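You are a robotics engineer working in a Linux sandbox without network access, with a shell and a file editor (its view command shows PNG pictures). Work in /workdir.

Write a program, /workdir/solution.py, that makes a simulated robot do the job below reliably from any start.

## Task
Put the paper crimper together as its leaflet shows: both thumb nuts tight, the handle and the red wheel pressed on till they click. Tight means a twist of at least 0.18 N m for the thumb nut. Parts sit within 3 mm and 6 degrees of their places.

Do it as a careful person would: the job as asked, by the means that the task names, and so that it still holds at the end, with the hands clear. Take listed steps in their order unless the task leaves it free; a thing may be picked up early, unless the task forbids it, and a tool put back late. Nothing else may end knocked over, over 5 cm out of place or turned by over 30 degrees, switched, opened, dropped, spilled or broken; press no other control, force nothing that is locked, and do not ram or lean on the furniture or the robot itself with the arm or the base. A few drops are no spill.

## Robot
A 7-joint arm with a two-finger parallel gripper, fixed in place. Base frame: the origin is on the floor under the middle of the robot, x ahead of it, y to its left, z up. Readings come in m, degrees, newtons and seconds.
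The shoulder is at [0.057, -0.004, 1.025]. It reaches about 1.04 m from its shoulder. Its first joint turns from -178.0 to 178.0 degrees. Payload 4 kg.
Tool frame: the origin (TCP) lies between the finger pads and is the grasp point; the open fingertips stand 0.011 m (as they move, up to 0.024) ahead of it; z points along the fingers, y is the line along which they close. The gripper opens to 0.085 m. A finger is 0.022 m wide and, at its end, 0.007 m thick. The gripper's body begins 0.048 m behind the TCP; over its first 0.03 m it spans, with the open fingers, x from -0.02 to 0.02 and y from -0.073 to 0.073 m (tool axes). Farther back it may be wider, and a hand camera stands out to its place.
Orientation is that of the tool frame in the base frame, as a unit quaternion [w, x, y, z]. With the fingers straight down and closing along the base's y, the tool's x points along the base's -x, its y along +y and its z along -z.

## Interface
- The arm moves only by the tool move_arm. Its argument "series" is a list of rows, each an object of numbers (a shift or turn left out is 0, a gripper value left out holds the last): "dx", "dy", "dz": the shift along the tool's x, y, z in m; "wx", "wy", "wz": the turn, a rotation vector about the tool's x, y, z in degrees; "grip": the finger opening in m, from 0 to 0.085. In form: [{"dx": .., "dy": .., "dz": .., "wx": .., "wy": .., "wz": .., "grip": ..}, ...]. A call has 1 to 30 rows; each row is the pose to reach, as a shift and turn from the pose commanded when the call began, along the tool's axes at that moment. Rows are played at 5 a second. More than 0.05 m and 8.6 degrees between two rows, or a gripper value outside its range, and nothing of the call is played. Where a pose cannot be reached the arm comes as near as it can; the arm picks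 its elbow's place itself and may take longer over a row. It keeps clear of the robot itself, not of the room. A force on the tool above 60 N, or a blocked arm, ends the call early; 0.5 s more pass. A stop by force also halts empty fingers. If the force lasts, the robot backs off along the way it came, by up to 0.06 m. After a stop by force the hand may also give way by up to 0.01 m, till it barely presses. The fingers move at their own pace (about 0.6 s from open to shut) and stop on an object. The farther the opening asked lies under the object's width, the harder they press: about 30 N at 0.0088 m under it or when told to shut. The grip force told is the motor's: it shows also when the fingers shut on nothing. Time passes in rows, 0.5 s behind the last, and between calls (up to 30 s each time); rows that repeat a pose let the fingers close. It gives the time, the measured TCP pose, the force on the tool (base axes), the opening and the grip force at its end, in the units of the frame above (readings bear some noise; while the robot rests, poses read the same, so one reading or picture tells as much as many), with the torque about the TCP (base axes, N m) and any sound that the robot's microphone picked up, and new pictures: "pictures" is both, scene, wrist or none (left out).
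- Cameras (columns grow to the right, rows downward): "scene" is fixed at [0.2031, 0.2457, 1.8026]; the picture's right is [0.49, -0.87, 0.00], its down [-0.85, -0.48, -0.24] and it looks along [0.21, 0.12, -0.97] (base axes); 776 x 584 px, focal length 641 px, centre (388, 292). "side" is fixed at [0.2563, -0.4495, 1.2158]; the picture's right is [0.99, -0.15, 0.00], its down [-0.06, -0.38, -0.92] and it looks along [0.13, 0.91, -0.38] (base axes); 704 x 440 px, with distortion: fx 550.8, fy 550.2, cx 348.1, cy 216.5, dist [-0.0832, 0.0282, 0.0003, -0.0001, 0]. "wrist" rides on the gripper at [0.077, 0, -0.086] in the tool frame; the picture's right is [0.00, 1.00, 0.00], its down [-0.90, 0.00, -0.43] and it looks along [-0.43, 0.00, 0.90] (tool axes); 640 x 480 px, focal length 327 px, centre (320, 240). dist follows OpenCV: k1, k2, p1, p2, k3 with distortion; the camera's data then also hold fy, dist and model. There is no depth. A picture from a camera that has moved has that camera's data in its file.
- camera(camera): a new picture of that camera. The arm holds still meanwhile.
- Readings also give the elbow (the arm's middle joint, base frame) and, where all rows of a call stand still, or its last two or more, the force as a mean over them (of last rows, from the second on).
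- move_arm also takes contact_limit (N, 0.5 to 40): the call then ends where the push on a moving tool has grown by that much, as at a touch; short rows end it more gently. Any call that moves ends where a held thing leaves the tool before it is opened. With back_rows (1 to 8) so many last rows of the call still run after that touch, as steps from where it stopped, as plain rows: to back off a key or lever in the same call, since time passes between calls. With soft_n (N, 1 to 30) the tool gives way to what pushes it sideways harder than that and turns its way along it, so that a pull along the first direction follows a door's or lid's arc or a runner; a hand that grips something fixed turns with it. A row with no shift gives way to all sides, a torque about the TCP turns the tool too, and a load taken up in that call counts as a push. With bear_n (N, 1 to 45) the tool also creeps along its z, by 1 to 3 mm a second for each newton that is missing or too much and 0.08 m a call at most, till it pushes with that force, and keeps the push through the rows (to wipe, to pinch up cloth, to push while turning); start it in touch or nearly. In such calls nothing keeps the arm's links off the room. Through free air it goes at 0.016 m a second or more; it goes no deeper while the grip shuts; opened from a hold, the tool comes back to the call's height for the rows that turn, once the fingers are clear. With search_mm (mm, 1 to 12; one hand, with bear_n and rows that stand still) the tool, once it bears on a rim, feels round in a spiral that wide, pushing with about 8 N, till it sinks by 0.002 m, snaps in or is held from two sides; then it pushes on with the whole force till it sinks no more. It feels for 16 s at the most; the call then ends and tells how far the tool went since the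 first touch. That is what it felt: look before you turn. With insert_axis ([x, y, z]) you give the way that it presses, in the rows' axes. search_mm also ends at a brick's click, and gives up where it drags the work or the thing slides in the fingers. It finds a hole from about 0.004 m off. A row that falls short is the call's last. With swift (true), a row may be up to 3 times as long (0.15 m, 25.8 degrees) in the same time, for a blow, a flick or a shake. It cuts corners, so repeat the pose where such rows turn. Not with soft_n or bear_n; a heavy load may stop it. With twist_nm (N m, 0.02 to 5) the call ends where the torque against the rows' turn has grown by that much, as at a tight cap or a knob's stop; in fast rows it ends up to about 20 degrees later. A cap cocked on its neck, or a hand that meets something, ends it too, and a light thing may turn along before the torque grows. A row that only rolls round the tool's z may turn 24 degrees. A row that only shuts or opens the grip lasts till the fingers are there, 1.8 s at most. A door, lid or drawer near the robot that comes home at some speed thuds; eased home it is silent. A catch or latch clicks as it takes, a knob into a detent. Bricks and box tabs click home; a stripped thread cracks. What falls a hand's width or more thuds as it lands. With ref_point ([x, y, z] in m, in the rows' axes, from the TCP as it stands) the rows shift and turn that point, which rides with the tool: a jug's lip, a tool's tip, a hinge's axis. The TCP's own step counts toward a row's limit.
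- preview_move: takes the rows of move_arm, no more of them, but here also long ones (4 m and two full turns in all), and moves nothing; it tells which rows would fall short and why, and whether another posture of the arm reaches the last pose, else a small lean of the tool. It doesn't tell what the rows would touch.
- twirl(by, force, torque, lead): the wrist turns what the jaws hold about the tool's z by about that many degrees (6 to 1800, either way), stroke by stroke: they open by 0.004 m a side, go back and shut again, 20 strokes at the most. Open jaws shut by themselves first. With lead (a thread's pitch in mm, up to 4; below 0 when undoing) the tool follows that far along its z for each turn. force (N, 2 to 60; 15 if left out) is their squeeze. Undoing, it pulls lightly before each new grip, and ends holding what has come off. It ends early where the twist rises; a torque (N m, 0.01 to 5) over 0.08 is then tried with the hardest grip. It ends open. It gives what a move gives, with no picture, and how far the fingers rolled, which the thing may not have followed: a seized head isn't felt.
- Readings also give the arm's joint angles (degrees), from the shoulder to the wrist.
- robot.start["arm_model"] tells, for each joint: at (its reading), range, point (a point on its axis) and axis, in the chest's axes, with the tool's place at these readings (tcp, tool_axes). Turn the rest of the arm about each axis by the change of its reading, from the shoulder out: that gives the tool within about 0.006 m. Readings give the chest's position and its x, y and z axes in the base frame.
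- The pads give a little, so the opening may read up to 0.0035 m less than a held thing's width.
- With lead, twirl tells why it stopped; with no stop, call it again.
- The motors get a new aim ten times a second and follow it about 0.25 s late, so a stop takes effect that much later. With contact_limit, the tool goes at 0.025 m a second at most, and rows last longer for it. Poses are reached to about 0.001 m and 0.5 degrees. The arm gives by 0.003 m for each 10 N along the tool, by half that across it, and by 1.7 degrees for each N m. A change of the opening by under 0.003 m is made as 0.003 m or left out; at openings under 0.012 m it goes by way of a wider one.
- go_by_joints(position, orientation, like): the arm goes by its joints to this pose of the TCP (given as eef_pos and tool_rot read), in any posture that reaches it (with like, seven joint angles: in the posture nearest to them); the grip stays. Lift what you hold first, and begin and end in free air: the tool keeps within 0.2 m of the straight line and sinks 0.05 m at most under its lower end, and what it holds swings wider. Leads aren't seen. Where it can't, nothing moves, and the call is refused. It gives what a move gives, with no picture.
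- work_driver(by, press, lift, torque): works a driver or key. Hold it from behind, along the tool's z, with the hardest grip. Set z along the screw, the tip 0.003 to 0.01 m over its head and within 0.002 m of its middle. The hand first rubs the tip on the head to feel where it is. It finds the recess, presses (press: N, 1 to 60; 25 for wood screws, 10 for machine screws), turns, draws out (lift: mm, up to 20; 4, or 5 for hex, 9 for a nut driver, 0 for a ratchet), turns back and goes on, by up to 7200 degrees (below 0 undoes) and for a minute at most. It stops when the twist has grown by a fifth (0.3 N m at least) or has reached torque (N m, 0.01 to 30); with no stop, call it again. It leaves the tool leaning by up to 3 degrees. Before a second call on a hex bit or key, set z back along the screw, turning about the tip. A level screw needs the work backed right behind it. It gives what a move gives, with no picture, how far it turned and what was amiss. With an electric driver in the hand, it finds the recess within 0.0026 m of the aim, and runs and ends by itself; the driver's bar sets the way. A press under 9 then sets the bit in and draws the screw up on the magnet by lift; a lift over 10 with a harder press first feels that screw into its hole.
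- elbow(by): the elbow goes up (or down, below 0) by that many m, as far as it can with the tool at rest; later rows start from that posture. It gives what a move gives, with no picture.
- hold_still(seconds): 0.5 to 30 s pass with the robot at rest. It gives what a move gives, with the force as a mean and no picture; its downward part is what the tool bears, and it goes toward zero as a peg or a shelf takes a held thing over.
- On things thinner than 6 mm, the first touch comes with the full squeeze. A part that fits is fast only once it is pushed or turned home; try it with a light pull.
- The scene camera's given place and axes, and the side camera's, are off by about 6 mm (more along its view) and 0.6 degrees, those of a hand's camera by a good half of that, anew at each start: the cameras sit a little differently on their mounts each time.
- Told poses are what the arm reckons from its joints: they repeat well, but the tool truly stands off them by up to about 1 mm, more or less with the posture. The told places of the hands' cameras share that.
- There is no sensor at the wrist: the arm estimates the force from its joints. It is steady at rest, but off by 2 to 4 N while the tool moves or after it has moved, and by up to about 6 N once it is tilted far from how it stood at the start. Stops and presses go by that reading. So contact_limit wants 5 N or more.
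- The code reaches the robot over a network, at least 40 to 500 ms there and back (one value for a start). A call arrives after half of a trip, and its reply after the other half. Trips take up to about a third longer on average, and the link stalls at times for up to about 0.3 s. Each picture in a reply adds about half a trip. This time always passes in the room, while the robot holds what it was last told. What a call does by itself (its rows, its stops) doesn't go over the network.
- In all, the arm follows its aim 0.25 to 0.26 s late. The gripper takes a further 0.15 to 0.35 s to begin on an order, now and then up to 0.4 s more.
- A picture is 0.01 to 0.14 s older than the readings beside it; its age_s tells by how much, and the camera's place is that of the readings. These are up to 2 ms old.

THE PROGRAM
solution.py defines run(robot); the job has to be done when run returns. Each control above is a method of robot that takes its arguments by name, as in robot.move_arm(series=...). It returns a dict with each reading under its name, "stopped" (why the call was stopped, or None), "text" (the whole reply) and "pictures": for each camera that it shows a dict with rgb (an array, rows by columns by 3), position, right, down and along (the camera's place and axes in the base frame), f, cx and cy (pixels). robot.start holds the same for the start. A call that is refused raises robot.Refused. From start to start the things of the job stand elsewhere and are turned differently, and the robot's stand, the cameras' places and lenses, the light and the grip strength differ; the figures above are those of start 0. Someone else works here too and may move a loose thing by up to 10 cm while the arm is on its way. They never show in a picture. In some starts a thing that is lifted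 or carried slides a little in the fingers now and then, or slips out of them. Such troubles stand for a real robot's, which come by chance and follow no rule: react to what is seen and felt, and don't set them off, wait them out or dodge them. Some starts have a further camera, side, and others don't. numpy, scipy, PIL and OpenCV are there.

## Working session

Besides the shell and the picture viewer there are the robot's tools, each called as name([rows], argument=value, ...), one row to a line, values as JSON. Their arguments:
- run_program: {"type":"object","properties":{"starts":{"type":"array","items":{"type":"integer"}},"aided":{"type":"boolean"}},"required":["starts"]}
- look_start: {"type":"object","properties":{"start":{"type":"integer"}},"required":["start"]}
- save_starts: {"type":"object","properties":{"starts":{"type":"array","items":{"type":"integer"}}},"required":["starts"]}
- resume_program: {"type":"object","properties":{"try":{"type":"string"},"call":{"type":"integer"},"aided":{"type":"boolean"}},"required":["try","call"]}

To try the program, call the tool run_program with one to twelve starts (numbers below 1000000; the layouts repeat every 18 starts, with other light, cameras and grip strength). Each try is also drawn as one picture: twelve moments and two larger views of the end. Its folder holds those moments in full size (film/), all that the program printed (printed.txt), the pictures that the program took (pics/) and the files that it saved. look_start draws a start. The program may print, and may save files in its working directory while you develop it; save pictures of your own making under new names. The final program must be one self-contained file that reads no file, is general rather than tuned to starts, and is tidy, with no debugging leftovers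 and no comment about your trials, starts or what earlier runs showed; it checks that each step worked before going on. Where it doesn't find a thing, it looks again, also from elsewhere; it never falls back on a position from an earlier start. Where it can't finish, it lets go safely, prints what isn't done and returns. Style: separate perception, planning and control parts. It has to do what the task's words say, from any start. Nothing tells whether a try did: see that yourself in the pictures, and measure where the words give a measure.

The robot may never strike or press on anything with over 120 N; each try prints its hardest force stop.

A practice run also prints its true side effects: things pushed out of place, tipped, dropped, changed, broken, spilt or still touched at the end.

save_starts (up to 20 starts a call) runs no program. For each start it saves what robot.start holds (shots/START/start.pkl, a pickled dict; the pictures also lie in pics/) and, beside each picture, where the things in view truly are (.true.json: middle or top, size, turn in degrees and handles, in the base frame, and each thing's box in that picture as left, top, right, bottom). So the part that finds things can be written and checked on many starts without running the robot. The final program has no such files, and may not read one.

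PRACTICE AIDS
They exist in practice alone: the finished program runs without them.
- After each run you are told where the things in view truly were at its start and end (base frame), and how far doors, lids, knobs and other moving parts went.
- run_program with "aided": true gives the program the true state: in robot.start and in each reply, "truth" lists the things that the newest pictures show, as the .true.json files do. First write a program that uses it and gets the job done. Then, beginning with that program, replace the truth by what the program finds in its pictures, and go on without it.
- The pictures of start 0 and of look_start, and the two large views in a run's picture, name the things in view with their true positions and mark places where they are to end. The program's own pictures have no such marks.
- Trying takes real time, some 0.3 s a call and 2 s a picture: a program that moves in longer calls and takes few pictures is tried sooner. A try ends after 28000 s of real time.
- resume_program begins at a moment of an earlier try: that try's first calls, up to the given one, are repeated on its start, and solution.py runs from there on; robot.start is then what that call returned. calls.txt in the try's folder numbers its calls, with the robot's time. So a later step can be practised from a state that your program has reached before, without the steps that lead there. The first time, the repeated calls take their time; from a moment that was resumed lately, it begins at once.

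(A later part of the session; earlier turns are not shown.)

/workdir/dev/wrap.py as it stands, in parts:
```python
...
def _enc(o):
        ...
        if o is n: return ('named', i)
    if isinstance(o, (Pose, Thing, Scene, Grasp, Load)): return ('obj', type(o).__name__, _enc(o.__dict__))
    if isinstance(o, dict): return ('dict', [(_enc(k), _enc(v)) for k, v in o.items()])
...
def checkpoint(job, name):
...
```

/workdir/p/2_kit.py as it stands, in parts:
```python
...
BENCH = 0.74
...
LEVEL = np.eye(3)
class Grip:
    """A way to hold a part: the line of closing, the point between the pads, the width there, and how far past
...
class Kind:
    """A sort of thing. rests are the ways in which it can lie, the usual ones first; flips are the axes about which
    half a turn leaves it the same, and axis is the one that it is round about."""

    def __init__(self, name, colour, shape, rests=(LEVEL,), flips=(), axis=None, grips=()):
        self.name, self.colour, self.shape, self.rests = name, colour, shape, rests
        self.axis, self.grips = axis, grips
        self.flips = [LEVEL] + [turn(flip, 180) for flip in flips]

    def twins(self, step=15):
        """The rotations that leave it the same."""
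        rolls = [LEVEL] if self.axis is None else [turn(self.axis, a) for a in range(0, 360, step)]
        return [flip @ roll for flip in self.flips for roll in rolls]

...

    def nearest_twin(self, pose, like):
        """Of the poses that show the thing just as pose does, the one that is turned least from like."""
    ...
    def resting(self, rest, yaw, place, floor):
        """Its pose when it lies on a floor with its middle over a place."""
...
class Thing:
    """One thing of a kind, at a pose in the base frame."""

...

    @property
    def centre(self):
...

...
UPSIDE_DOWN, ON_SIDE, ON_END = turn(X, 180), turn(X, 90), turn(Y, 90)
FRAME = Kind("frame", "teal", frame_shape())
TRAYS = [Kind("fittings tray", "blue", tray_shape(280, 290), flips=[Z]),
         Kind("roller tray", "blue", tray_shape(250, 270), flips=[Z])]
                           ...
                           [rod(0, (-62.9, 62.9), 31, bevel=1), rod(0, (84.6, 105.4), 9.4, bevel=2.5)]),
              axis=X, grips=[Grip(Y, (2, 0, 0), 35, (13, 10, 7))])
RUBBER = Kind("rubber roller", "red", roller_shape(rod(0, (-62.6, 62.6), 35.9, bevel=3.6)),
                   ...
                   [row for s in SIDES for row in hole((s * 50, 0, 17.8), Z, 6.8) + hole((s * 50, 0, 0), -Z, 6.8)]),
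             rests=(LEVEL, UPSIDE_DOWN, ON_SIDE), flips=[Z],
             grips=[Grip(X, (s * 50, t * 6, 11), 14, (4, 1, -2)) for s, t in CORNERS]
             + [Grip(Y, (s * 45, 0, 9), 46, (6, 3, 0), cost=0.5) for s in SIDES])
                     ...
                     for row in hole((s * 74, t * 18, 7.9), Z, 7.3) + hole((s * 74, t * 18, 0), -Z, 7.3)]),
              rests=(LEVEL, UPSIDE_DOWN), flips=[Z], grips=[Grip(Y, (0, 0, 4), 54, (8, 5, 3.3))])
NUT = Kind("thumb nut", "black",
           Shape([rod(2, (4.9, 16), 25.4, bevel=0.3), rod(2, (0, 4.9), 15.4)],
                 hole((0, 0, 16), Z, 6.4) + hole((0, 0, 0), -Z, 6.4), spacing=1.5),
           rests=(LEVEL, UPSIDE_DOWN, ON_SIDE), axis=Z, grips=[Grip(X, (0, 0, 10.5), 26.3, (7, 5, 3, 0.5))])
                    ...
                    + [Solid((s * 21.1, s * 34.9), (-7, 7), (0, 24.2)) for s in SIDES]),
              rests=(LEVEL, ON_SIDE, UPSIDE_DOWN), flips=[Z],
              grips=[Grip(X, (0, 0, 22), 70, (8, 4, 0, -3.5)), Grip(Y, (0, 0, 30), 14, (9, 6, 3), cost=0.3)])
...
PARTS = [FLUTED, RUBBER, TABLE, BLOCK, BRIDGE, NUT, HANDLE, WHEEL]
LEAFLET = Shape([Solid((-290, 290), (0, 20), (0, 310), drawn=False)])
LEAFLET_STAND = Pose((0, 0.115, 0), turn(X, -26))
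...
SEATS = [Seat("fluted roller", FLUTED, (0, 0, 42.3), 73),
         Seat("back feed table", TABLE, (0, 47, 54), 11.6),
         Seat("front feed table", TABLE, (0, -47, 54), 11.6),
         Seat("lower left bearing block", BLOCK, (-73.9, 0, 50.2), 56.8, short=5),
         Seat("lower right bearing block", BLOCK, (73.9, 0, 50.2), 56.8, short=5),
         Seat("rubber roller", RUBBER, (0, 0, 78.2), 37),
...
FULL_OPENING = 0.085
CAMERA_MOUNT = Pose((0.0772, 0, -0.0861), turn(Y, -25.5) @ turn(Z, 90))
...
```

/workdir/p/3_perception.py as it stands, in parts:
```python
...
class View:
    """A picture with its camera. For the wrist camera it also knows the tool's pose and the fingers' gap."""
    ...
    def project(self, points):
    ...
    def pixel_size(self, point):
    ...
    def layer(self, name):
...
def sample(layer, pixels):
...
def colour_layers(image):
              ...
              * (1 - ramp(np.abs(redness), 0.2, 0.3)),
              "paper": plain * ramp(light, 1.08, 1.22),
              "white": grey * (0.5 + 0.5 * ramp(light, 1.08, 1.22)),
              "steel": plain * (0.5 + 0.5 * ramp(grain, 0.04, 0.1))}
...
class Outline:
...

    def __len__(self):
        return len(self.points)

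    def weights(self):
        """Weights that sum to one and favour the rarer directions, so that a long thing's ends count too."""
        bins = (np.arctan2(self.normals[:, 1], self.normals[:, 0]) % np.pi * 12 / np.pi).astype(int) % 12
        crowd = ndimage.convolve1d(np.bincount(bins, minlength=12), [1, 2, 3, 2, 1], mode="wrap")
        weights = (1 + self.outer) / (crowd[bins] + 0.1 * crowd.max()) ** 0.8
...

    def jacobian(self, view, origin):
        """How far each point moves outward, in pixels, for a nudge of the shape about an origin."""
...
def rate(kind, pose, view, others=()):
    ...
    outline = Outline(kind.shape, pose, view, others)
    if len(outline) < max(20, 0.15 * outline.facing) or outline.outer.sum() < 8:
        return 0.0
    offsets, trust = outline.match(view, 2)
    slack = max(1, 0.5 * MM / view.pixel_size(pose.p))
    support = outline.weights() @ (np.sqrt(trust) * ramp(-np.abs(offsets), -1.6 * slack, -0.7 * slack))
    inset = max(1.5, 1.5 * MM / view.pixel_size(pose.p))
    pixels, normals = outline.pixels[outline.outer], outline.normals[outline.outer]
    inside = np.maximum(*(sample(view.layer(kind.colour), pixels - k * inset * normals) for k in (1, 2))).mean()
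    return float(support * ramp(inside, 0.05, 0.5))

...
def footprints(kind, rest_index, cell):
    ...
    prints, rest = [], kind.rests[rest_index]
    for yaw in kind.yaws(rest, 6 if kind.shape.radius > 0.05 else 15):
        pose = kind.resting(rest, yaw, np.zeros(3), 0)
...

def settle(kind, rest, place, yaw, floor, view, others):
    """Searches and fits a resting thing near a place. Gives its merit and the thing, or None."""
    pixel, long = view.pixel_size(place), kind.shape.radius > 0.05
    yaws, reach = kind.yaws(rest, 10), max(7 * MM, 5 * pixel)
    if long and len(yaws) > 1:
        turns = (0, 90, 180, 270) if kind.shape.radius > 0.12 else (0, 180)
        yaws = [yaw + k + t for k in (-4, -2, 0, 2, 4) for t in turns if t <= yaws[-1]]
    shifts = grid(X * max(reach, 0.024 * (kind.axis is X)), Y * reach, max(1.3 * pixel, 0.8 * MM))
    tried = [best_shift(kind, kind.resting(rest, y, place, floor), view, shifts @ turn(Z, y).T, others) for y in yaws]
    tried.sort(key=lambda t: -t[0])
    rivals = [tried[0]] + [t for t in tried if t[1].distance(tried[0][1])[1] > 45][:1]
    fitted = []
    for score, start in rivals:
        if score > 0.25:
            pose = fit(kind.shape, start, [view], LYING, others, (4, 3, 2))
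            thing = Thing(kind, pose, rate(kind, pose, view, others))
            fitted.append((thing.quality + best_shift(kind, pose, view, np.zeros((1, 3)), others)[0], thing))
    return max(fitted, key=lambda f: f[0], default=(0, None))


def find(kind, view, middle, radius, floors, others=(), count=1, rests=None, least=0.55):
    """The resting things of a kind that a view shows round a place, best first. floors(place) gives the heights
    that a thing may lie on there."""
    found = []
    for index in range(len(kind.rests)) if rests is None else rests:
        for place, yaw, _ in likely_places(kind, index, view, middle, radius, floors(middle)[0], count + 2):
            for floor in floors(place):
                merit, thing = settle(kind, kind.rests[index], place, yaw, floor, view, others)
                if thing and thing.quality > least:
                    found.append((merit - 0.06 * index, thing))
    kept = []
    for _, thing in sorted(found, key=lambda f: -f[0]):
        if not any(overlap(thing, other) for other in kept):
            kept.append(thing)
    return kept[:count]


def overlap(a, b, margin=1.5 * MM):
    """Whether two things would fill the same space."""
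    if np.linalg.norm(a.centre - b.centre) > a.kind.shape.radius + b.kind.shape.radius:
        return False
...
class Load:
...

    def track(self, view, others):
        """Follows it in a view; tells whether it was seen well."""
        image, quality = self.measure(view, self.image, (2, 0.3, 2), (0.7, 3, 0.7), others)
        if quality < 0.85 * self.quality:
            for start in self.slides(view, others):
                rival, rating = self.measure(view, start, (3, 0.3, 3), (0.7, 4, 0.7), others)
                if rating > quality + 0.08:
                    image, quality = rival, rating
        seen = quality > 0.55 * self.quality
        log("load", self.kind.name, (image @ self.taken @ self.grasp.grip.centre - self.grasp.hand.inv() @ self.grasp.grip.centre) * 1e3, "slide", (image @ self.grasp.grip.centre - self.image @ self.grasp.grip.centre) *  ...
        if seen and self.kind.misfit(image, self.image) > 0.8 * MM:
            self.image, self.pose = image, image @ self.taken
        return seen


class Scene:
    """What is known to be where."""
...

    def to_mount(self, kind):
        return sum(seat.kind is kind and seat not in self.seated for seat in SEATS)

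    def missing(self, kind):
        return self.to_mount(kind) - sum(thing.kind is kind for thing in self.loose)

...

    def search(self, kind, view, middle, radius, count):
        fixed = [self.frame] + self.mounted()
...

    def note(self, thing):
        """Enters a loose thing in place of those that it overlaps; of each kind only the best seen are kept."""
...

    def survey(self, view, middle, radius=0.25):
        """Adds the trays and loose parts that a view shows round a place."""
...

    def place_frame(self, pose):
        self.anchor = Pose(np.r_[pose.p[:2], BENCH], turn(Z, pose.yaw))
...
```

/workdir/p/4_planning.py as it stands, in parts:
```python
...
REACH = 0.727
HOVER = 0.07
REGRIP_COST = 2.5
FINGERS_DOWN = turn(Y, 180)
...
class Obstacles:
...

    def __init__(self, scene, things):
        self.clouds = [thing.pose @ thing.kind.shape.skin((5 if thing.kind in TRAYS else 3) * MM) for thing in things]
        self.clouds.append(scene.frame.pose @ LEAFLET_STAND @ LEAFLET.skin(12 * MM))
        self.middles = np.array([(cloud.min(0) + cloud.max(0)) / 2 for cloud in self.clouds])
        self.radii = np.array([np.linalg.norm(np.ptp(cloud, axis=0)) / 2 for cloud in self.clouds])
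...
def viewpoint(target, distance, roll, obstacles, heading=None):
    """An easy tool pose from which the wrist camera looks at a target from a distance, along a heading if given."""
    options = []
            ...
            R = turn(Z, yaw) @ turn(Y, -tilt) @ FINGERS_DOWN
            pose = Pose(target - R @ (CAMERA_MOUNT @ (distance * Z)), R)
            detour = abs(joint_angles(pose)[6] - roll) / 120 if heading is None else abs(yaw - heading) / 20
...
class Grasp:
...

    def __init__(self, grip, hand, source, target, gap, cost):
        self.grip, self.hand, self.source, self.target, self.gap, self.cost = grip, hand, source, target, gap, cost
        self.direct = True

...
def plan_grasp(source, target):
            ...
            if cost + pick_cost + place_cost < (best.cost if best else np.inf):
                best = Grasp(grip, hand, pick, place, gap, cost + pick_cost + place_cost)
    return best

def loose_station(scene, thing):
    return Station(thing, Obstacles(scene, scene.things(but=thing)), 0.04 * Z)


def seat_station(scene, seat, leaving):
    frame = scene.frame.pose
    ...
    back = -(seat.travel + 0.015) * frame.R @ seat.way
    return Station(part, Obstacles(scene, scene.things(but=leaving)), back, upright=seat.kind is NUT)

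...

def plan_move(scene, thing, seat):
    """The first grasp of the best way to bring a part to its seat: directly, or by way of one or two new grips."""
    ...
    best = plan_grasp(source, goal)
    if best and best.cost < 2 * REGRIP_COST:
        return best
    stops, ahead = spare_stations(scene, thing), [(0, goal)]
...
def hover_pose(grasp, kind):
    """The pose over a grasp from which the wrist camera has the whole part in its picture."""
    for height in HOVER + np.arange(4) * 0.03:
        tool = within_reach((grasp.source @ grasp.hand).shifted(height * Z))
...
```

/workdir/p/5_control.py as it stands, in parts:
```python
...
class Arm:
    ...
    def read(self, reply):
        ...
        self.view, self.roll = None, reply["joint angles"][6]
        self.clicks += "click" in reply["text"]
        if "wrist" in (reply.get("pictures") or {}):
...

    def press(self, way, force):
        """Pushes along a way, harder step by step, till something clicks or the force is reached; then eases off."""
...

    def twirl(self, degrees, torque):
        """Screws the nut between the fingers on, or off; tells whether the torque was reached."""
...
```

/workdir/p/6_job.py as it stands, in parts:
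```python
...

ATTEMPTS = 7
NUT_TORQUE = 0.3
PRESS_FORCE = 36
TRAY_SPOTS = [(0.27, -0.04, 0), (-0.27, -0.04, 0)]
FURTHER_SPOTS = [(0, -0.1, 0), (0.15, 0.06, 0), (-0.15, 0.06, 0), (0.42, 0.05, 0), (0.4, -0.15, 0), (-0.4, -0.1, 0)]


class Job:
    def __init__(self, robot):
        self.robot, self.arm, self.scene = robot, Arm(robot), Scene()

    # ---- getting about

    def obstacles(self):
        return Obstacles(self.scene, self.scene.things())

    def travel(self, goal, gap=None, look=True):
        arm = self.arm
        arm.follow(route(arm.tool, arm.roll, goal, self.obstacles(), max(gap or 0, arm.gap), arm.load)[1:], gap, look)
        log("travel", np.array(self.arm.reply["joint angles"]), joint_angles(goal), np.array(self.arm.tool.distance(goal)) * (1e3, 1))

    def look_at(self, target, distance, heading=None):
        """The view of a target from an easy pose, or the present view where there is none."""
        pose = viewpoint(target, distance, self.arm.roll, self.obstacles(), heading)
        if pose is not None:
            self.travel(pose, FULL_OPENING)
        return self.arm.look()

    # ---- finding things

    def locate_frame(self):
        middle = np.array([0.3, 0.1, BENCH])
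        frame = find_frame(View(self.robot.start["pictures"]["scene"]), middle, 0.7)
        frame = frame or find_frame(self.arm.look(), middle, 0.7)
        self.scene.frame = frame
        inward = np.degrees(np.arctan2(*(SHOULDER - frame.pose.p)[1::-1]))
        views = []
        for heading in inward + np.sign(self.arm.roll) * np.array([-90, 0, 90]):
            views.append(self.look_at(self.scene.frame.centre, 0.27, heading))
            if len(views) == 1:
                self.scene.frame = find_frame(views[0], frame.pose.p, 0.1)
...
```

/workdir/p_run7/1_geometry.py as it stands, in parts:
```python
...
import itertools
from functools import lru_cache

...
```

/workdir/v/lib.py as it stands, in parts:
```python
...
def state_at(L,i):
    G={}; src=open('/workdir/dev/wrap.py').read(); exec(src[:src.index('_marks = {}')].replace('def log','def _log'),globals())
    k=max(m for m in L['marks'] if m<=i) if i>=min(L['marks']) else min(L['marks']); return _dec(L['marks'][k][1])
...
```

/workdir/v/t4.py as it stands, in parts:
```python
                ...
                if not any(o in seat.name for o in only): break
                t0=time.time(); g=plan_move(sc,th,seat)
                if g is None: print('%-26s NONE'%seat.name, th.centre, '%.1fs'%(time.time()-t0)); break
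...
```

```bash
cd /workdir && python3 - <<'E'
import re
def sub(f,a,b,n=1):
    s=open(f).read(); assert s.count(a)>=1,(f,a); open(f,'w').write(s.replace(a,b) if n==0 else s.replace(a,b,n))
def cut(f,a,b,new):
    s=open(f).read(); i=s.index(a); j=s.index(b,i) if b else len(s); open(f,'w').write(s[:i]+new+s[j:])
K='p/2_kit.py'
cut(K,'    """A sort of thing.','    def twins','''    """A sort of thing. rests are the ways in which it can lie, the usual ones first; flips are the axes about which
    half a turn leaves it the same, axis is the one that it is round about, and lookalike is a move that leaves all
    but its details in place."""

    def __init__(self, name, colour, shape, rests=(LEVEL,), usual=1, flips=(), axis=None, lookalike=None, grips=()):
        self.name, self.colour, self.shape, self.rests, self.usual = name, colour, shape, rests, usual
        self.axis, self.lookalike, self.grips = axis, lookalike, grips
        self.flips = [LEVEL] + [turn(flip, 180) for flip in flips]
        self.long = shape.radius > 0.05

''')
cut(K,'    """One thing of a kind','    @property','''    """One thing of a kind, at a pose in the base frame. One that lies askew keeps the views that it was fitted to."""

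    def __init__(self, kind, pose, quality=1.0, views=()):
        self.kind, self.pose, self.quality, self.views = kind, pose, quality, list(views)

''')
sub(K,'axis=X, grips=[Grip(Y, (2, 0, 0)','axis=X, lookalike=Pose(R=turn(Z, 180)), grips=[Grip(Y, (2, 0, 0)')
sub(K,'rests=(LEVEL, UPSIDE_DOWN, ON_SIDE), flips=[Z],\n             grips=[Grip(X, (s','rests=(LEVEL, UPSIDE_DOWN, ON_SIDE), flips=[Z], lookalike=Pose(17.8 * MM * Z, UPSIDE_DOWN),\n             grips=[Grip(X, (s')
sub(K,'rests=(LEVEL, UPSIDE_DOWN), flips=[Z], grips=','rests=(LEVEL, UPSIDE_DOWN), flips=[Z], lookalike=Pose(7.9 * MM * Z, UPSIDE_DOWN),\n              grips=')
sub(K,'rests=(LEVEL, ON_SIDE, UPSIDE_DOWN), flips=[Z],','rests=(LEVEL, ON_SIDE, UPSIDE_DOWN), usual=2, flips=[Z],')
sub(K,'LEAFLET = Shape([Solid((-290, 290), (0, 20), (0, 310), drawn=False)])','LEAFLET = Kind("leaflet", "white", Shape([Solid((-290, 290), (0, 20), (0, 310), drawn=False)]))')

P='p/3_perception.py'
sub(P,'''              "paper": plain * ramp(light, 1.08, 1.22),\n''','')
sub(P,'''    def jacobian(self, view, origin):''','''    def support(self, view):
        """For each point, how well the picture bears it out, from 0 to 1."""
        offsets, trust = self.match(view, 2)
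        slack = max(1, 0.5 * MM / view.pixel_size(self.points.mean(0)))
        return np.sqrt(trust) * ramp(-np.abs(offsets), -1.6 * slack, -0.7 * slack)

    def jacobian(self, view, origin):''')
sub(P,'''    def __len__(self):
        return len(self.points)
''','''    def __len__(self):
        return len(self.points)

    @property
    def scant(self):
        return len(self) < max(20, 0.15 * self.facing) or self.outer.sum() < 8
''')
sub(P,'if len(outline) < max(20, 0.15 * outline.facing) or outline.outer.sum() < 8:','if outline.scant:',0)
cut(P,'    offsets, trust = outline.match(view, 2)\n    slack','    inset = max(1.5','')
sub(P,'return float(support * ramp(inside, 0.05, 0.5))','''return float(outline.weights() @ outline.support(view) * ramp(inside, 0.05, 0.5))


def evidence(kind, pose, views, others):
    """How many more of a thing's edge points the views bear out than chance would."""
    outlines = [(Outline(kind.shape, pose, view, others), view) for view in views]
    return sum((outline.support(view) - 0.35).sum() for outline, view in outlines if not outline.scant)


def right_way_round(kind, pose, views, others):
    """The pose or its lookalike, whichever the views show more of; in doubt, the one that is the right way up."""
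    poses = [pose] if kind.lookalike is None else [pose, pose @ kind.lookalike]
    return max(poses, key=lambda p: evidence(kind, p, views, others) + 4 * p.R[2, 2] * (kind.axis is None))''')
sub(P,'6 if kind.shape.radius > 0.05 else 15','6 if kind.long else 15')
cut(P,'def settle(','def overlap(','''def settle(kind, rest, place, yaw, floor, view, others):
    """Searches and fits a resting thing near a place. Gives its merit and the thing, or None."""
    pixel = view.pixel_size(place)
    yaws, reach = kind.yaws(rest, 10), max(7 * MM, 5 * pixel)
    if kind.long:
        turns = (0, 90, 180, 270) if kind.shape.radius > 0.12 else (0, 180)
        yaws = [yaw + k + t for k in (-4, -2, 0, 2, 4) for t in turns if t <= yaws[-1]]
    shifts = grid(X * max(reach, 0.024 * (kind.axis is X)), Y * reach, max(1.3 * pixel, 0.8 * MM))
    tried = [best_shift(kind, kind.resting(rest, y, place, floor), view, shifts @ turn(Z, y).T, others) for y in yaws]
    tried.sort(key=lambda t: -t[0])
    rivals = [tried[0]] + [t for t in tried if t[1].distance(tried[0][1])[1] > 45][:1]
    fitted = []
    for score, start in rivals:
        if score > 0.25:
            pose = right_way_round(kind, fit(kind.shape, start, [view], LYING, others, (4, 3, 2)), [view], others)
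            thing = Thing(kind, pose, rate(kind, pose, view, others))
            fitted.append((thing.quality + best_shift(kind, pose, view, np.zeros((1, 3)), others)[0], thing))
    return max(fitted, key=lambda f: f[0], default=(0, None))


def find(kind, view, middle, radius, floors, others=(), count=1, rests=1, least=0.45):
    """The things of a kind that a view shows round a place, lying in one of its first so many rests, best first.
    floors(place) gives the heights that a thing may lie on there."""
    found = []
    for index, rest in enumerate(kind.rests[:rests]):
        for place, yaw, _ in likely_places(kind, index, view, middle, radius, floors(middle)[0], count + 2):
            for floor in floors(place):
                merit, thing = settle(kind, rest, place, yaw, floor, view, others)
                if thing and thing.quality > least:
                    found.append((merit - 0.1 * (index >= kind.usual), thing))
    kept = []
    for _, thing in sorted(found, key=lambda f: -f[0]):
        if not any(overlap(thing, other) for other in kept):
            kept.append(thing)
    return kept[:count]


def patches(kind, views, middle, radius):
    """Patches of a kind's colour and size that two views show at any height: places and yaws, best first."""
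    cell, found = max(1.5 * MM, kind.shape.radius / 35), []
    for view, floor in itertools.product(views, (BENCH, BENCH + 0.06)):
        for place, yaw, _ in likely_places(kind, 0, view, middle, radius, floor, 5):
            _, inside, around = next(print_ for print_ in footprints(kind, 0, cell) if print_[0] == yaw)
            ray = (place - view.camera.p) / (place[2] - view.camera.p[2])
            places = place + (np.arange(BENCH + 0.007, BENCH + 0.135, 0.003)[:, None] - place[2]) * ray
            scores = np.min([colour_share(kind, other, places, inside, cell) - colour_share(kind, other, places, around, cell)
                             for other in views], axis=0)
            found.append((scores.max(), places[scores.argmax()], yaw))
    kept = []
    for score, place, yaw in sorted(found, key=lambda f: -f[0]):
        if score > 0.12 and all(np.linalg.norm(place - other) > 0.02 for other, _ in kept):
            kept.append((place, yaw))
    return kept


def colour_share(kind, view, places, mask, cell):
    """How much of a mask, laid level round each of the places, has the kind's colour in a view."""
    cells = (np.argwhere(mask > 0)[:, ::-1] - len(mask) // 2) * cell
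    pixels = view.project(places[:, None] + np.c_[cells, np.zeros(len(cells))])
    return sample(view.layer(kind.colour), np.clip(pixels, -10, 4000)).mean(1)


ASKEW = stiffness((20, 20, 20), (15, 15, 15))
TILTS = [[LEVEL]] + [[turn(out, angle) for out, _ in ring(X, Y, count)] for angle, count in ((14, 6), (28, 8), (42, 10))]


def fit_askew(kind, start, views, others):
    """Fits a thing that may lie any way to several views."""
    pose = right_way_round(kind, fit(kind.shape, start, views, ASKEW, others, (6, 5, 4, 3, 2, 2)), views, others)
    return Thing(kind, pose, float(np.mean([rate(kind, pose, view, others) for view in views])), views)


def find_askew(kind, views, place, yaw, others):
    """The thing of a kind that two close views show at a place, however it lies there."""
    yaws = [yaw + k + t for k in (-10, -5, 0, 5, 10) for t in (0, 180)[:3 - len(kind.flips)]] if kind.long else None
    shifts = grid(X * max(0.011, 0.25 * kind.shape.radius), Y * 0.011, 1.1 * MM) @ turn(Z, yaw).T
    best = Thing(kind, Pose(), 0.0)
    for tilts in TILTS:
        attitudes = [tilt @ turn(Z, y) @ rest for tilt in tilts for rest in kind.rests for y in yaws or kind.yaws(rest, 12)]
        for view, other in (views, views[::-1]):
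            tried = [best_shift(kind, Pose(place - R @ kind.shape.centre, R), view, shifts, others) for R in attitudes]
            along = np.arange(-0.025, 0.025, MM)[:, None] * unit(place - view.camera.p)
            tried = [(score + again, pose) for score, start in sorted(tried, key=lambda t: -t[0])[:20]
                     for again, pose in [best_shift(kind, start, other, along, others)]]
            things = [fit_askew(kind, pose, views, others) for _, pose in sorted(tried, key=lambda t: -t[0])[:4]]
            best = max([best] + [thing for thing in things if thing.foot > BENCH - 3 * MM], key=lambda t: t.quality)
        if best.quality > 0.8:
            break
    return best


''')
cut(P,'    def track(self, view, others):','class Scene:','''    def track(self, view, others):
        """Follows it in a view, if another pose suits that clearly better; tells whether it was seen well."""
        still = rate(self.kind, view.tool @ self.image, view, others)
        starts = [self.image] + (self.slides(view, others) if still < 0.85 * self.quality else [])
        image, quality = max((self.measure(view, start, (2, 0.3, 2), (0.7, 4, 0.7), others) for start in starts),
                             key=lambda fitted: fitted[1] - 10 * self.kind.misfit(fitted[0], self.image))
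        slid = quality > max(still + 0.15, 0.8 * self.quality)
        log("load", self.kind.name, (self.pose @ self.grasp.grip.centre - self.grasp.hand.inv() @ self.grasp.grip.centre) * 1e3, "SLID" if slid else "slide", (image @ self.grasp.grip.centre - self.image @ self.grasp.grip.centre) * 1e3, np.degrees(image.offset_from(self.image)[3:]), "q", np.array([self.quality, still, quality]))
        if slid:
            self.image, self.pose = image, image @ self.taken
        return slid or still > 0.5 * self.quality


''')
sub(P,'''    def to_mount(self, kind):''','''    def leaflet(self):
        return Thing(LEAFLET, self.frame.pose @ LEAFLET_STAND)

    def to_mount(self, kind):''')
sub(P,'''    def missing(self, kind):
        return self.to_mount(kind) - sum(thing.kind is kind for thing in self.loose)''','''    def missing(self, kind, sure=0.0):
        return self.to_mount(kind) - sum(thing.kind is kind and thing.quality > sure for thing in self.loose)''')
cut(P,'    def search(self, kind','    def note(','''    def fits_in(self, thing):
        """Whether a thing has room beside the frame, what is mounted on it, and the leaflet."""
        return not any(overlap(thing, other, -MM) for other in [self.frame, self.leaflet()] + self.mounted())

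    def search(self, kind, view, middle, radius, count, rests):
        fixed = [self.frame] + self.mounted()
        return list(filter(self.fits_in, find(kind, view, middle, radius, partial(self.floors, kind), fixed, count, rests)))

''')
cut(P,'    def survey(self, view','    def place_frame','''    def survey(self, view, middle):
        """Adds the trays and loose parts that a view shows round a place."""
        for kind in TRAYS:
            self.trays += find(kind, view, middle, 0.14, lambda place: [BENCH], [self.frame], least=0.35)
        trays, self.trays = sorted(self.trays, key=lambda tray: -tray.quality), []
        for tray in trays:
            if all(tray.kind is not other.kind and np.linalg.norm(tray.centre - other.centre) > 0.2 for other in self.trays):
                self.trays.append(tray)
        for kind in filter(self.to_mount, PARTS):
            for thing in self.search(kind, view, middle, 0.25, self.to_mount(kind), kind.usual):
                if all(thing.quality > other.quality for other in self.loose if overlap(thing, other)):
                    self.note(thing)

    def confirm(self, thing, view):
        """A loose thing as a close view shows it, or None when it isn't there."""
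        self.loose.remove(thing)
        if thing.views:
            seen = fit_askew(thing.kind, thing.pose, thing.views + [view], self.things())
            found = [seen] * (rate(seen.kind, seen.pose, view, self.things()) > 0.45)
        else:
            found = self.search(thing.kind, view, thing.centre, 0.03, 1, len(thing.kind.rests))
        for seen in found:
            self.note(seen)
        return next(iter(found), None)

    def strays(self, kind, views, middle):
        """The patches of a kind's colour round a place that no known part accounts for."""
        alike = [thing for thing in self.loose + self.mounted() if thing.kind.colour == kind.colour]
        return [(place, yaw) for place, yaw in patches(kind, views, middle, 0.18)
                if (self.leaflet().pose.inv() @ place)[1] < 0.03
                and all(thing.kind.shape.distance(thing.pose.inv() @ place[None])[0] > 5 * MM for thing in alike)]

''')
sub('p/1_geometry.py','import lru_cache','import lru_cache, partial')

L='p/4_planning.py'
cut(L,'    def __init__(self, scene, things):\n        self.clouds','        self.middles','''    def __init__(self, scene, but=None):
        things = scene.things(but) + [scene.leaflet()] if scene.frame else []
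        spacings = [(12 if thing.kind is LEAFLET else 5 if thing.kind in TRAYS else 3) * MM for thing in things]
        self.clouds = [SHOULDER[None]] + [t.pose @ t.kind.shape.skin(spacing) for t, spacing in zip(things, spacings)]
''')
sub(L,'Obstacles(scene, scene.things(but=thing)), 0.04 * Z)\n\n\ndef seat','obstacles, max(0.04, top + 0.015 - thing.foot) * Z)\n\n\ndef seat')
sub(L,'def loose_station(scene, thing):\n','def loose_station(scene, thing):\n    obstacles = Obstacles(scene, but=thing)\n    top = obstacles.heights(0.01)[obstacles.cells(thing.pose @ thing.kind.shape.skin(0.008))].max()\n')
sub(L,'Obstacles(scene, scene.things(but=leaving))','Obstacles(scene, but=leaving)')
sub(L,'Obstacles(scene, scene.things(but=thing))','Obstacles(scene, but=thing)')
sub(L,'CAMERA_MOUNT @ (distance * Z)','CAMERA_MOUNT @ (distance * (Z - 0.17 * Y))')
sub(L,'from which the wrist camera looks at a target from a distance, along a heading if given."""','from which the wrist camera has a target clear of the fingers, along a heading if given."""')

C='p/5_control.py'
sub(C,'self.clicks += "click" in reply["text"]','self.clicks += any(sound in reply["text"] for sound in ("snap", "click"))')
cut(C,'    def press(','    def twirl','''    def press(self, way, depth, force):
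        """Pushes along a way, harder step by step, till a click, the depth or the force is reached; then eases off."""
        start, idle, clicks, aimed = self.tool.p, self.force, self.clicks, 0
        while self.clicks == clicks and (idle - self.force) @ way < force and (self.tool.p - start) @ way < depth and aimed < 0.04:
            self.shove(3 * MM * way)
            aimed += 3 * MM
            log("press", aimed, (self.tool.p - start) * 1e3, self.force - idle, self.gap)
        self.shove(((self.tool.p - start) @ way - aimed) * way)

    def grope(self, way):
        """Feels round in a spiral for the hole or pin that the held part has missed, and pushes it in."""
        self.play([self.tool] * 3, bear_n=10, search_mm=4, insert_axis=(way @ self.tool.R).tolist())
        log("grope", self.reply.get("the tool went since the first touch"), self.force)

''')
cut('p/6_job.py','ATTEMPTS = 7',None,'''ATTEMPTS = 7
NUT_TORQUE = 0.3
PRESS_FORCE = 36
TRAY_SPOTS = [(0.28, -0.04, 0), (-0.27, -0.04, 0)]
OTHER_SPOTS = [(0, -0.08, 0), (0.17, 0.03, 0), (-0.17, 0.03, 0), (0.25, -0.15, 0), (0.42, 0, 0), (-0.35, -0.1, 0)]


class Job:
    def __init__(self, robot):
        self.robot, self.arm, self.scene = robot, Arm(robot), Scene()

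    # ---- getting about

    def travel(self, goal, gap=None, look=True):
        arm = self.arm
        waypoints = route(arm.tool, arm.roll, goal, Obstacles(self.scene), max(gap or 0, arm.gap), arm.load)
        arm.follow(waypoints[1:], gap, look, stride=0.03 if arm.load else 0.044)
        log("travel", np.array(self.arm.reply["joint angles"]), joint_angles(goal), np.array(self.arm.tool.distance(goal)) * (1e3, 1))

    def look_at(self, target, distance, heading=None):
        """The view of a target from an easy pose, at least so far off; the present view where there is none."""
        for more in (0, 0.04, 0.08):
            pose = viewpoint(target, distance + more, self.arm.roll, Obstacles(self.scene), heading)
            if pose is not None:
                self.travel(pose, FULL_OPENING)
                break
        return self.arm.look()

    def look_round(self, target, distance, angles):
        """Views of a target from several sides, beginning with the side that the wrist is turned to."""
        inward = np.degrees(np.arctan2(*(SHOULDER - target)[1::-1]))
        return [self.look_at(target, distance, inward + angle) for angle in np.copysign(1, self.arm.roll) * np.array(angles)]

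    # ---- finding things

    def sight_frame(self):
        """The frame's rough place, from the fixed camera or the wrist's, with the arm swung aside if need be."""
        middle = np.array([0.3, 0.1, BENCH])
        for azimuth in (None, -45, 0, 45, 90):
            if azimuth is not None:
                self.travel(Pose(turn(Z, azimuth) @ (0.42, 0, 1.08), turn(Z, azimuth) @ FINGERS_DOWN), FULL_OPENING)
            overhead = View(self.robot.camera(camera="scene")["pictures"]["scene"])
            frame = find_frame(overhead, middle, 0.7) or find_frame(self.arm.look(), middle, 0.7)
            if frame:
                return frame
        raise Setback("the frame wasn't found")

    def locate_frame(self):
        """Measures the frame's pose, and with it the camera's place on the hand and the arm's error in height."""
        arm, scene = self.arm, self.scene
        scene.place_frame(self.sight_frame().pose)
        views = self.look_round(scene.frame.centre, 0.27, (-90, 0, 90))
        frame = next(filter(None, (find_frame(view, scene.frame.pose.p, 0.1) for view in views)), scene.frame)
        pose, mount = calibrate(frame.pose, views, arm.mount)
        quality = np.mean([rate(FRAME, pose, view, scene.mounted()) for view in views])
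        log("frame", pose.p * 1e3, pose.yaw, "mount", mount.offset_from(CAMERA_MOUNT) * 1e3, quality)
        if quality < 0.4:
            scene.frame = None
            raise Setback("the frame's pose stays unsure")
        arm.mount, arm.shift = mount, arm.shift + (BENCH - pose.p[2]) * Z
        arm.read(arm.reply)
        scene.place_frame(pose)

    def survey(self):
        """Finds the trays and the loose parts anew."""
        fresh = copy.copy(self.scene)
        fresh.trays, fresh.loose = [], []
        for spot in sorted(fresh.frame.pose @ TRAY_SPOTS, key=lambda spot: np.linalg.norm(spot - self.arm.tool.p)):
            fresh.survey(self.look_at(spot, 0.36), spot)
        self.scene = fresh
        for t in self.scene.trays + self.scene.loose:
            log("  seen", t.kind.name, t.centre * 1e3, round(t.pose.yaw), t.pose.R[2], round(t.quality, 2))

    def hunt(self, seat, hints):
        """Searches for a seat's part wherever and however it may lie, beginning at the hinted places."""
        scene, kind, inspected = self.scene, seat.kind, []
        for spot in hints + list(scene.frame.pose @ (OTHER_SPOTS + TRAY_SPOTS)):
            spot = np.r_[spot[:2], BENCH + 0.02]
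            for place, yaw in scene.strays(kind, self.look_round(spot, 0.3, (-60, 60)), spot)[:3]:
                log("stray", place * 1e3, yaw)
                if all(np.linalg.norm(place - other) > 0.015 for other in inspected):
                    inspected.append(place)
                    views = self.look_round(place, 0.15 + kind.shape.radius, (-60, 60))
                    thing = find_askew(kind, views, place, yaw, scene.things())
                    log("askew", thing.centre * 1e3, thing.pose.yaw, thing.pose.R[2], thing.quality)
                    if thing.quality > 0.5 and scene.fits_in(thing) and not any(overlap(thing, t) for t in scene.loose):
                        return scene.note(thing)

    def take_stock(self, seat):
        """Looks at everything anew after a setback; a part that isn't where it lay before is searched for."""
        kind, hints, before = seat.kind, [self.arm.tool.p], self.scene.loose
        self.free_hand()
        if self.scene.frame is None or self.scene.track_frame(self.look_at(self.scene.frame.centre, 0.27)) < 0.45:
            self.locate_frame()
        self.survey()
        for thing in [thing for thing in self.scene.loose if thing.kind is kind and before]:
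            if not any(old.kind is kind and kind.misfit(thing.pose, old.pose) < 8 * MM for old in before):
                self.scene.loose.remove(thing)
                hints.insert(0 if thing.quality > 0.7 else len(hints), thing.centre)
        if self.scene.missing(kind) > 0:
            self.hunt(seat, hints)

    # ---- picking up

    def choose(self, seat):
        """The loose part that is easiest to bring to a seat, and the grasp for it. One that lies askew goes first."""
        things = [thing for thing in self.scene.loose if thing.kind is seat.kind]
        for regrips in (False, True):
            plans = [(plan_move(self.scene, thing, seat, regrips or bool(thing.views)), thing) for thing in things]
            costs = [grasp.cost + 3 * np.linalg.norm(thing.centre - self.arm.tool.p) - 20 * bool(thing.views)
                     + 5 * ramp(-thing.quality, -0.7, -0.45) if grasp else np.inf for grasp, thing in plans]
            if min(costs, default=np.inf) < (np.inf if regrips else 2.4 * REGRIP_COST):
                return plans[np.argmin(costs)]
        self.scene.loose = [thing for thing in self.scene.loose if thing not in things]
        raise Setback("it can't be gripped" if things else "it wasn't found")

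    def fetch(self, seat):
        """Takes up a part for a seat, once two looks agree on how it lies."""
        for _ in range(4):
            grasp, thing = self.choose(seat)
            log("grasp", grasp.cost, grasp.direct, "lean", lean(grasp.source @ grasp.hand), lean(grasp.target @ grasp.hand), grasp.grip.width)
            self.travel(hover_pose(grasp, thing.kind), grasp.gap)
            thing = self.scene.confirm(thing, self.arm.look())
            if thing is None:
                raise Setback("it isn't where it was")
            pose = thing.kind.nearest_twin(thing.pose, grasp.source)
            shift, twist = pose.distance(grasp.source)
            log("hover", thing.kind.name, thing.centre * 1e3, thing.quality, shift, twist)
            if shift < 6 * MM and twist < 8:
                grasp.source = pose
                return self.pick(thing, grasp)
        raise Setback("its pose stays unsure")

    def reach_for(self, thing, grasp):
        """Lowers the open fingers round a part, and measures it once more from there."""
        arm, kind, above, others = self.arm, thing.kind, self.arm.look(), self.scene.things(but=thing)
        goal = grasp.source @ grasp.hand
        arm.follow([within_reach(goal.shifted(grasp.back))], stride=0.02)
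        arm.feel([(goal, 0.025)], 10, look=True)
        if arm.tool.distance(goal)[0] > 4 * MM:
            raise Setback("the fingers met something")
        pose = fit(kind.shape, grasp.source, [arm.look()], LYING, others, (8, 5, 3, 2))
        log("down", (arm.tool.p - goal.p) * 1e3, (pose.p - grasp.source.p) * 1e3, rate(kind, pose, arm.look(), others))
        if rate(kind, pose, arm.look(), others) < 0.35:
            raise Setback("it isn't between the fingers")
        if kind.misfit(pose, grasp.source) < 3 * MM:
            tilt = 2 if thing.views else 0.15
            pose = fit(kind.shape, pose, [above, arm.look()], stiffness((5, 5, 1.5), (tilt, tilt, 5)), others, (3, 2, 2))
        log("both", (pose.p - grasp.source.p) * 1e3)
        thing.pose = grasp.source = kind.nearest_twin(pose, grasp.source)
        goal = grasp.source @ grasp.hand
        if np.greater(arm.tool.distance(goal), (1.3 * MM, 2)).any():
            arm.feel([(goal, 0.015)], 10)

    def pick(self, thing, grasp):
        arm = self.arm
        self.scene.loose.remove(thing)
        self.reach_for(thing, grasp)
        arm.grip(grasp.grip.width - 12 * MM, look=True)
        log("closed", arm.gap, arm.reply["grasp_force"], arm.force)
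        if abs(arm.gap - grasp.grip.width) > 4 * MM:
            arm.grip(grasp.gap)
            raise Setback("the grip missed it")
        arm.load = Load(thing, grasp, arm.gap, arm.look(), self.scene.things())
        if arm.feel([(within_reach(arm.tool.shifted(grasp.back)), 0.025)], 20):
            arm.let_go(grasp.back)
            raise Setback("it is caught on something")

    def set_down(self, goal):
        """Lays the held part down, with the tool at a pose or as near above it as the part lets it come."""
        load = self.arm.load
        self.travel(goal.shifted(0.03 * Z), look=False)
        self.arm.feel([(goal.shifted(-1.5 * MM * Z), 0.015)], 8)
        self.scene.note(Thing(load.kind, self.arm.tool @ load.pose))
        self.arm.let_go(0.05 * Z)

    # ---- putting in

    def way(self, seat):
        return self.scene.frame.pose.R @ seat.way

    def tool_for(self, seat, back):
        """The tool's pose that holds the load so far back from its seat."""
        load, frame = self.arm.load, self.scene.frame.pose
        target = seat.kind.nearest_twin(frame @ seat.pose, load.grasp.target)
        return target.shifted(-back * self.way(seat)) @ load.pose.inv()

    def remaining(self, seat):
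        return float((self.tool_for(seat, 0).p - self.arm.tool.p) @ self.way(seat))

    def align(self, seat):
        """Brings the load just before its seat, by the camera's sight of both."""
        arm = self.arm
        for _ in range(4):
            if not arm.load.track(arm.look(), self.scene.things()):
                raise Setback("it has slid too far in the fingers")
            quality = self.scene.track_frame(arm.look(), [Thing(seat.kind, arm.tool @ arm.load.pose)])
            goal = self.tool_for(seat, seat.travel + 5 * MM)
            log("align", self.scene.frame.pose.p * 1e3, self.scene.frame.pose.yaw, quality, (goal.p - arm.tool.p) * 1e3, goal.distance(arm.tool)[1], arm.force)
            if np.less(goal.distance(arm.tool), (1.3 * MM, 1)).all():
                break
            arm.follow([goal], look=True, stride=0.008)

    def enter(self, seat):
        """Slides the load in as far as it goes freely; tells whether it got there, and straight."""
        arm, free, mouth = self.arm, seat.short + seat.snug, seat.travel - 4 * MM
        legs = [(seat.travel + 5 * MM, 0.003), (mouth, 0.01), (min(free + 5 * MM, mouth), 0.024), (free - MM, 0.012)]
        arm.feel([(self.tool_for(seat, back), speed) for back, speed in legs], 9, look=seat.kind.long)
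        log("enter", (self.remaining(seat) - free) * 1e3, arm.force)
        if self.remaining(seat) > free + 3 * MM:
            arm.grope(self.way(seat))
        if seat.kind.long:
            arm.load.track(arm.look(), self.scene.things())
        misfit = seat.kind.misfit(arm.tool @ arm.load.pose, self.tool_for(seat, free) @ arm.load.pose)
        log("entered", misfit * 1e3, (arm.tool.p - self.tool_for(seat, free).p) * 1e3)
        return misfit < 4.5 * MM

    def back_out(self, seat):
        """Draws the load out of its seat with a light pull; tells whether it came."""
        out = self.arm.tool.shifted((self.remaining(seat) - seat.travel - 0.012) * self.way(seat))
        return not self.arm.feel([(out, 0.015)], 10, look=True)

    def press_on(self, seat, clicks):
        """Presses the load home; tells whether it clicked or else holds against a light pull."""
        if self.arm.clicks == clicks:
            self.arm.press(self.way(seat), seat.snug + 4 * MM, PRESS_FORCE)
        return self.arm.clicks > clicks or not self.back_out(seat)

    def screw_down(self, seat):
        """Screws the nut on till it is tight; where it gets tight too high up, it is eased back and run on again."""
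        self.arm.load = None
        for _ in range(9):
            if self.arm.twirl(1800, NUT_TORQUE):
                nut = self.scene.at_seat(seat, self.arm.look())
                height = nut.pose.p[2] - (self.scene.frame.pose @ seat.pose).p[2]
                log("tight", height * 1e3, nut.quality)
                if height < 3 * MM or nut.quality < 0.5:
                    return
                self.arm.twirl(-360, 2 * NUT_TORQUE)
        raise Setback("it doesn't get tight")

    def insert(self, seat):
        arm = self.arm
        self.travel(self.tool_for(seat, seat.travel + 0.02))
        for _ in range(3):
            self.align(seat)
            clicks = arm.clicks
            if not self.enter(seat):
                self.back_out(seat)
            elif seat.kind is NUT:
                return self.screw_down(seat)
            elif not seat.snug or self.press_on(seat, clicks):
                return None
        raise Setback("it doesn't go in")

    def sits_right(self, seat, view):
        self.scene.track_frame(view, [Thing(seat.kind, self.scene.frame.pose @ seat.pose)])
        thing = self.scene.at_seat(seat, view)
        misfit = seat.kind.misfit(thing.pose, self.scene.frame.pose @ seat.pose)
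        log("seated", thing.quality, misfit * 1e3, (thing.pose.p - (self.scene.frame.pose @ seat.pose).p) * 1e3)
        return thing.quality > 0.4 and misfit < 3 * MM

    # ---- the whole

    def mount(self, seat):
        """Brings a part to its seat, with new grips on the way where it needs them, and sees that it sits right."""
        arm, place = self.arm, self.scene.frame.pose @ seat.pose
        if not seat.snug and any(t.kind is seat.kind and t.kind.misfit(t.pose, place) < 3 * MM for t in self.scene.loose):
            self.scene.loose = [t for t in self.scene.loose if not overlap(t, Thing(seat.kind, place))]
            return
        for _ in range(4):
            self.fetch(seat)
            checkpoint(self, seat.name + " held")
            if arm.load.grasp.direct:
                break
            self.set_down(arm.load.grasp.target @ arm.load.pose.inv())
        else:
            raise Setback("it can't be turned the right way")
        self.insert(seat)
        arm.let_go(-(min(seat.travel, 0.02) + 0.025) * self.way(seat), look=True)
        if not (self.sits_right(seat, arm.look()) or seat.snug
                or any(self.sits_right(seat, view) for view in self.look_round(place.p, 0.22, (-60, 60)))):
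            raise Setback("it doesn't sit right")

    def free_hand(self):
        """Puts back what the hand still holds, and lifts the hand."""
        arm = self.arm
        if arm.holding():
            self.set_down(arm.load.grasp.source @ arm.load.grasp.hand)
        else:
            arm.load = None
            arm.let_go(0.05 * Z)

    def work(self):
        if self.scene.frame is None:
            self.locate_frame()
            self.survey()
        for seat in SEATS[len(self.scene.seated):]:
            for attempt in range(ATTEMPTS):
                try:
                    if attempt:
                        self.take_stock(seat)
                    checkpoint(self, seat.name)
                    self.mount(seat)
                    self.scene.seated.append(seat)
                    break
                except Setback as setback:
                    print(f"{seat.name}: {setback}")
                    log("SETBACK", self.arm.tool.p * 1e3)
            else:
                return
        self.look_at(self.scene.frame.centre, 0.3)


def run(robot):
    Job(robot).work()
''')
sub(L,'''def plan_move(scene, thing, seat):''','''def plan_move(scene, thing, seat, regrips):''')
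sub(L,'    if best and best.cost < 2 * REGRIP_COST:\n','    if not regrips or best and best.cost < 2 * REGRIP_COST:\n')
sub(L,'''    def __init__(self, grip, hand, source, target, gap, cost):
        self.grip, self.hand, self.source, self.target, self.gap, self.cost = grip, hand, source, target, gap, cost
        self.direct = True''','''    def __init__(self, grip, hand, source, target, back, gap, cost):
        self.grip, self.hand, self.source, self.target = grip, hand, source, target
        self.back, self.gap, self.cost, self.direct = back, gap, cost, True''')
sub(L,'Grasp(grip, hand, pick, place, gap,','Grasp(grip, hand, pick, place, source.back, gap,')
sub(L,'for height in HOVER + np.arange(4) * 0.03:','for height in grasp.back[2] + 0.03 * np.arange(1, 5):')
sub(L,'HOVER = 0.07\n','')
sub('v/t4.py','plan_move(sc,th,seat)','plan_move(sc,th,seat,True)')
sub('dev/wrap.py',"return ('obj', type(o).__name__, _enc(o.__dict__))","return ('obj', type(o).__name__, _enc({k: [] if k == 'views' else v for k, v in o.__dict__.items()}))")
E
cat > v/t5.py <<'E'
"t5.py run: replays the first survey with the present code and compares with the truth"
exec(open('/workdir/v/lib.py').read())
for n in sys.argv[1:]:
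    L=load(n); m=min(L['marks']); sc=Scene(); old=state_at(L,m)[0]['scene']; sc.place_frame(old.frame.pose); t0=time.time()
    idx=[i for i in range(1,m+1) if 'wrist' in (L['calls'][i][2].get('pictures') or {})][3:5]; T={}
    for i in idx:
        v=view_in(L,i); c=v.camera.p+v.camera.R[:,2]*(BENCH-v.camera.p[2])/v.camera.R[2,2]
        spot=min(sc.frame.pose@TRAY_SPOTS,key=lambda s:np.linalg.norm(s-c)); sc.survey(v,spot)
        for t in L['calls'][i][2].get('truth',[]): T[tuple(t['centre'])]=t
    print('--',n,idx,'%.1fs'%(time.time()-t0),'missing',[k.name for k in PARTS if sc.missing(k)])
    for t in sc.trays+sc.loose:
        c=[u for u in T.values() if u['name']==t.kind.name]
        e=min([np.array(u['centre'])-t.centre for u in c],key=np.linalg.norm)*1e3 if c else None
        if e is None or np.abs(e).max()>2.5 or t.quality<.72: print('  ',t.kind.name,t.centre*1e3,round(t.quality,2),e)
E
python3 v/t5.py 8_1 8_2 8_3
```

```text
-- 8_1 [4, 5] 10.4s missing []
   roller tray [147.83 639.85 745.97] 0.62 [-0.83 -2.85  5.03]
   fittings tray [558.03 222.15 747.1 ] 0.59 [ 0.97 -3.15 -1.1 ]
   turning wheel [635.65 223.71 756.96] 1.0 [ 0.35 -2.71  0.04]
   fluted roller [161.3  657.49 761.88] 0.56 [0.7  0.51 0.12]
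-- 8_2 [5, 6] 9.8s missing ['bearing block']
   fittings tray [628.41 219.24 746.9 ] 0.6 [ 0.59 -0.24 -0.9 ]
   roller tray [232.35 630.25 745.92] 0.58 [ 0.65 -1.25  5.08]
   fluted roller [250.37 646.38 761.85] 0.7 [0.63 0.62 0.15]
-- 8_3 [5, 6] 10.3s missing []
   roller tray [433.56 255.98 745.68] 0.65 [ 1.44 -1.98  5.32]
   thumb nut [ 296.17 -142.35  751.96] 0.95 [-1.17  2.35 -3.96]
```

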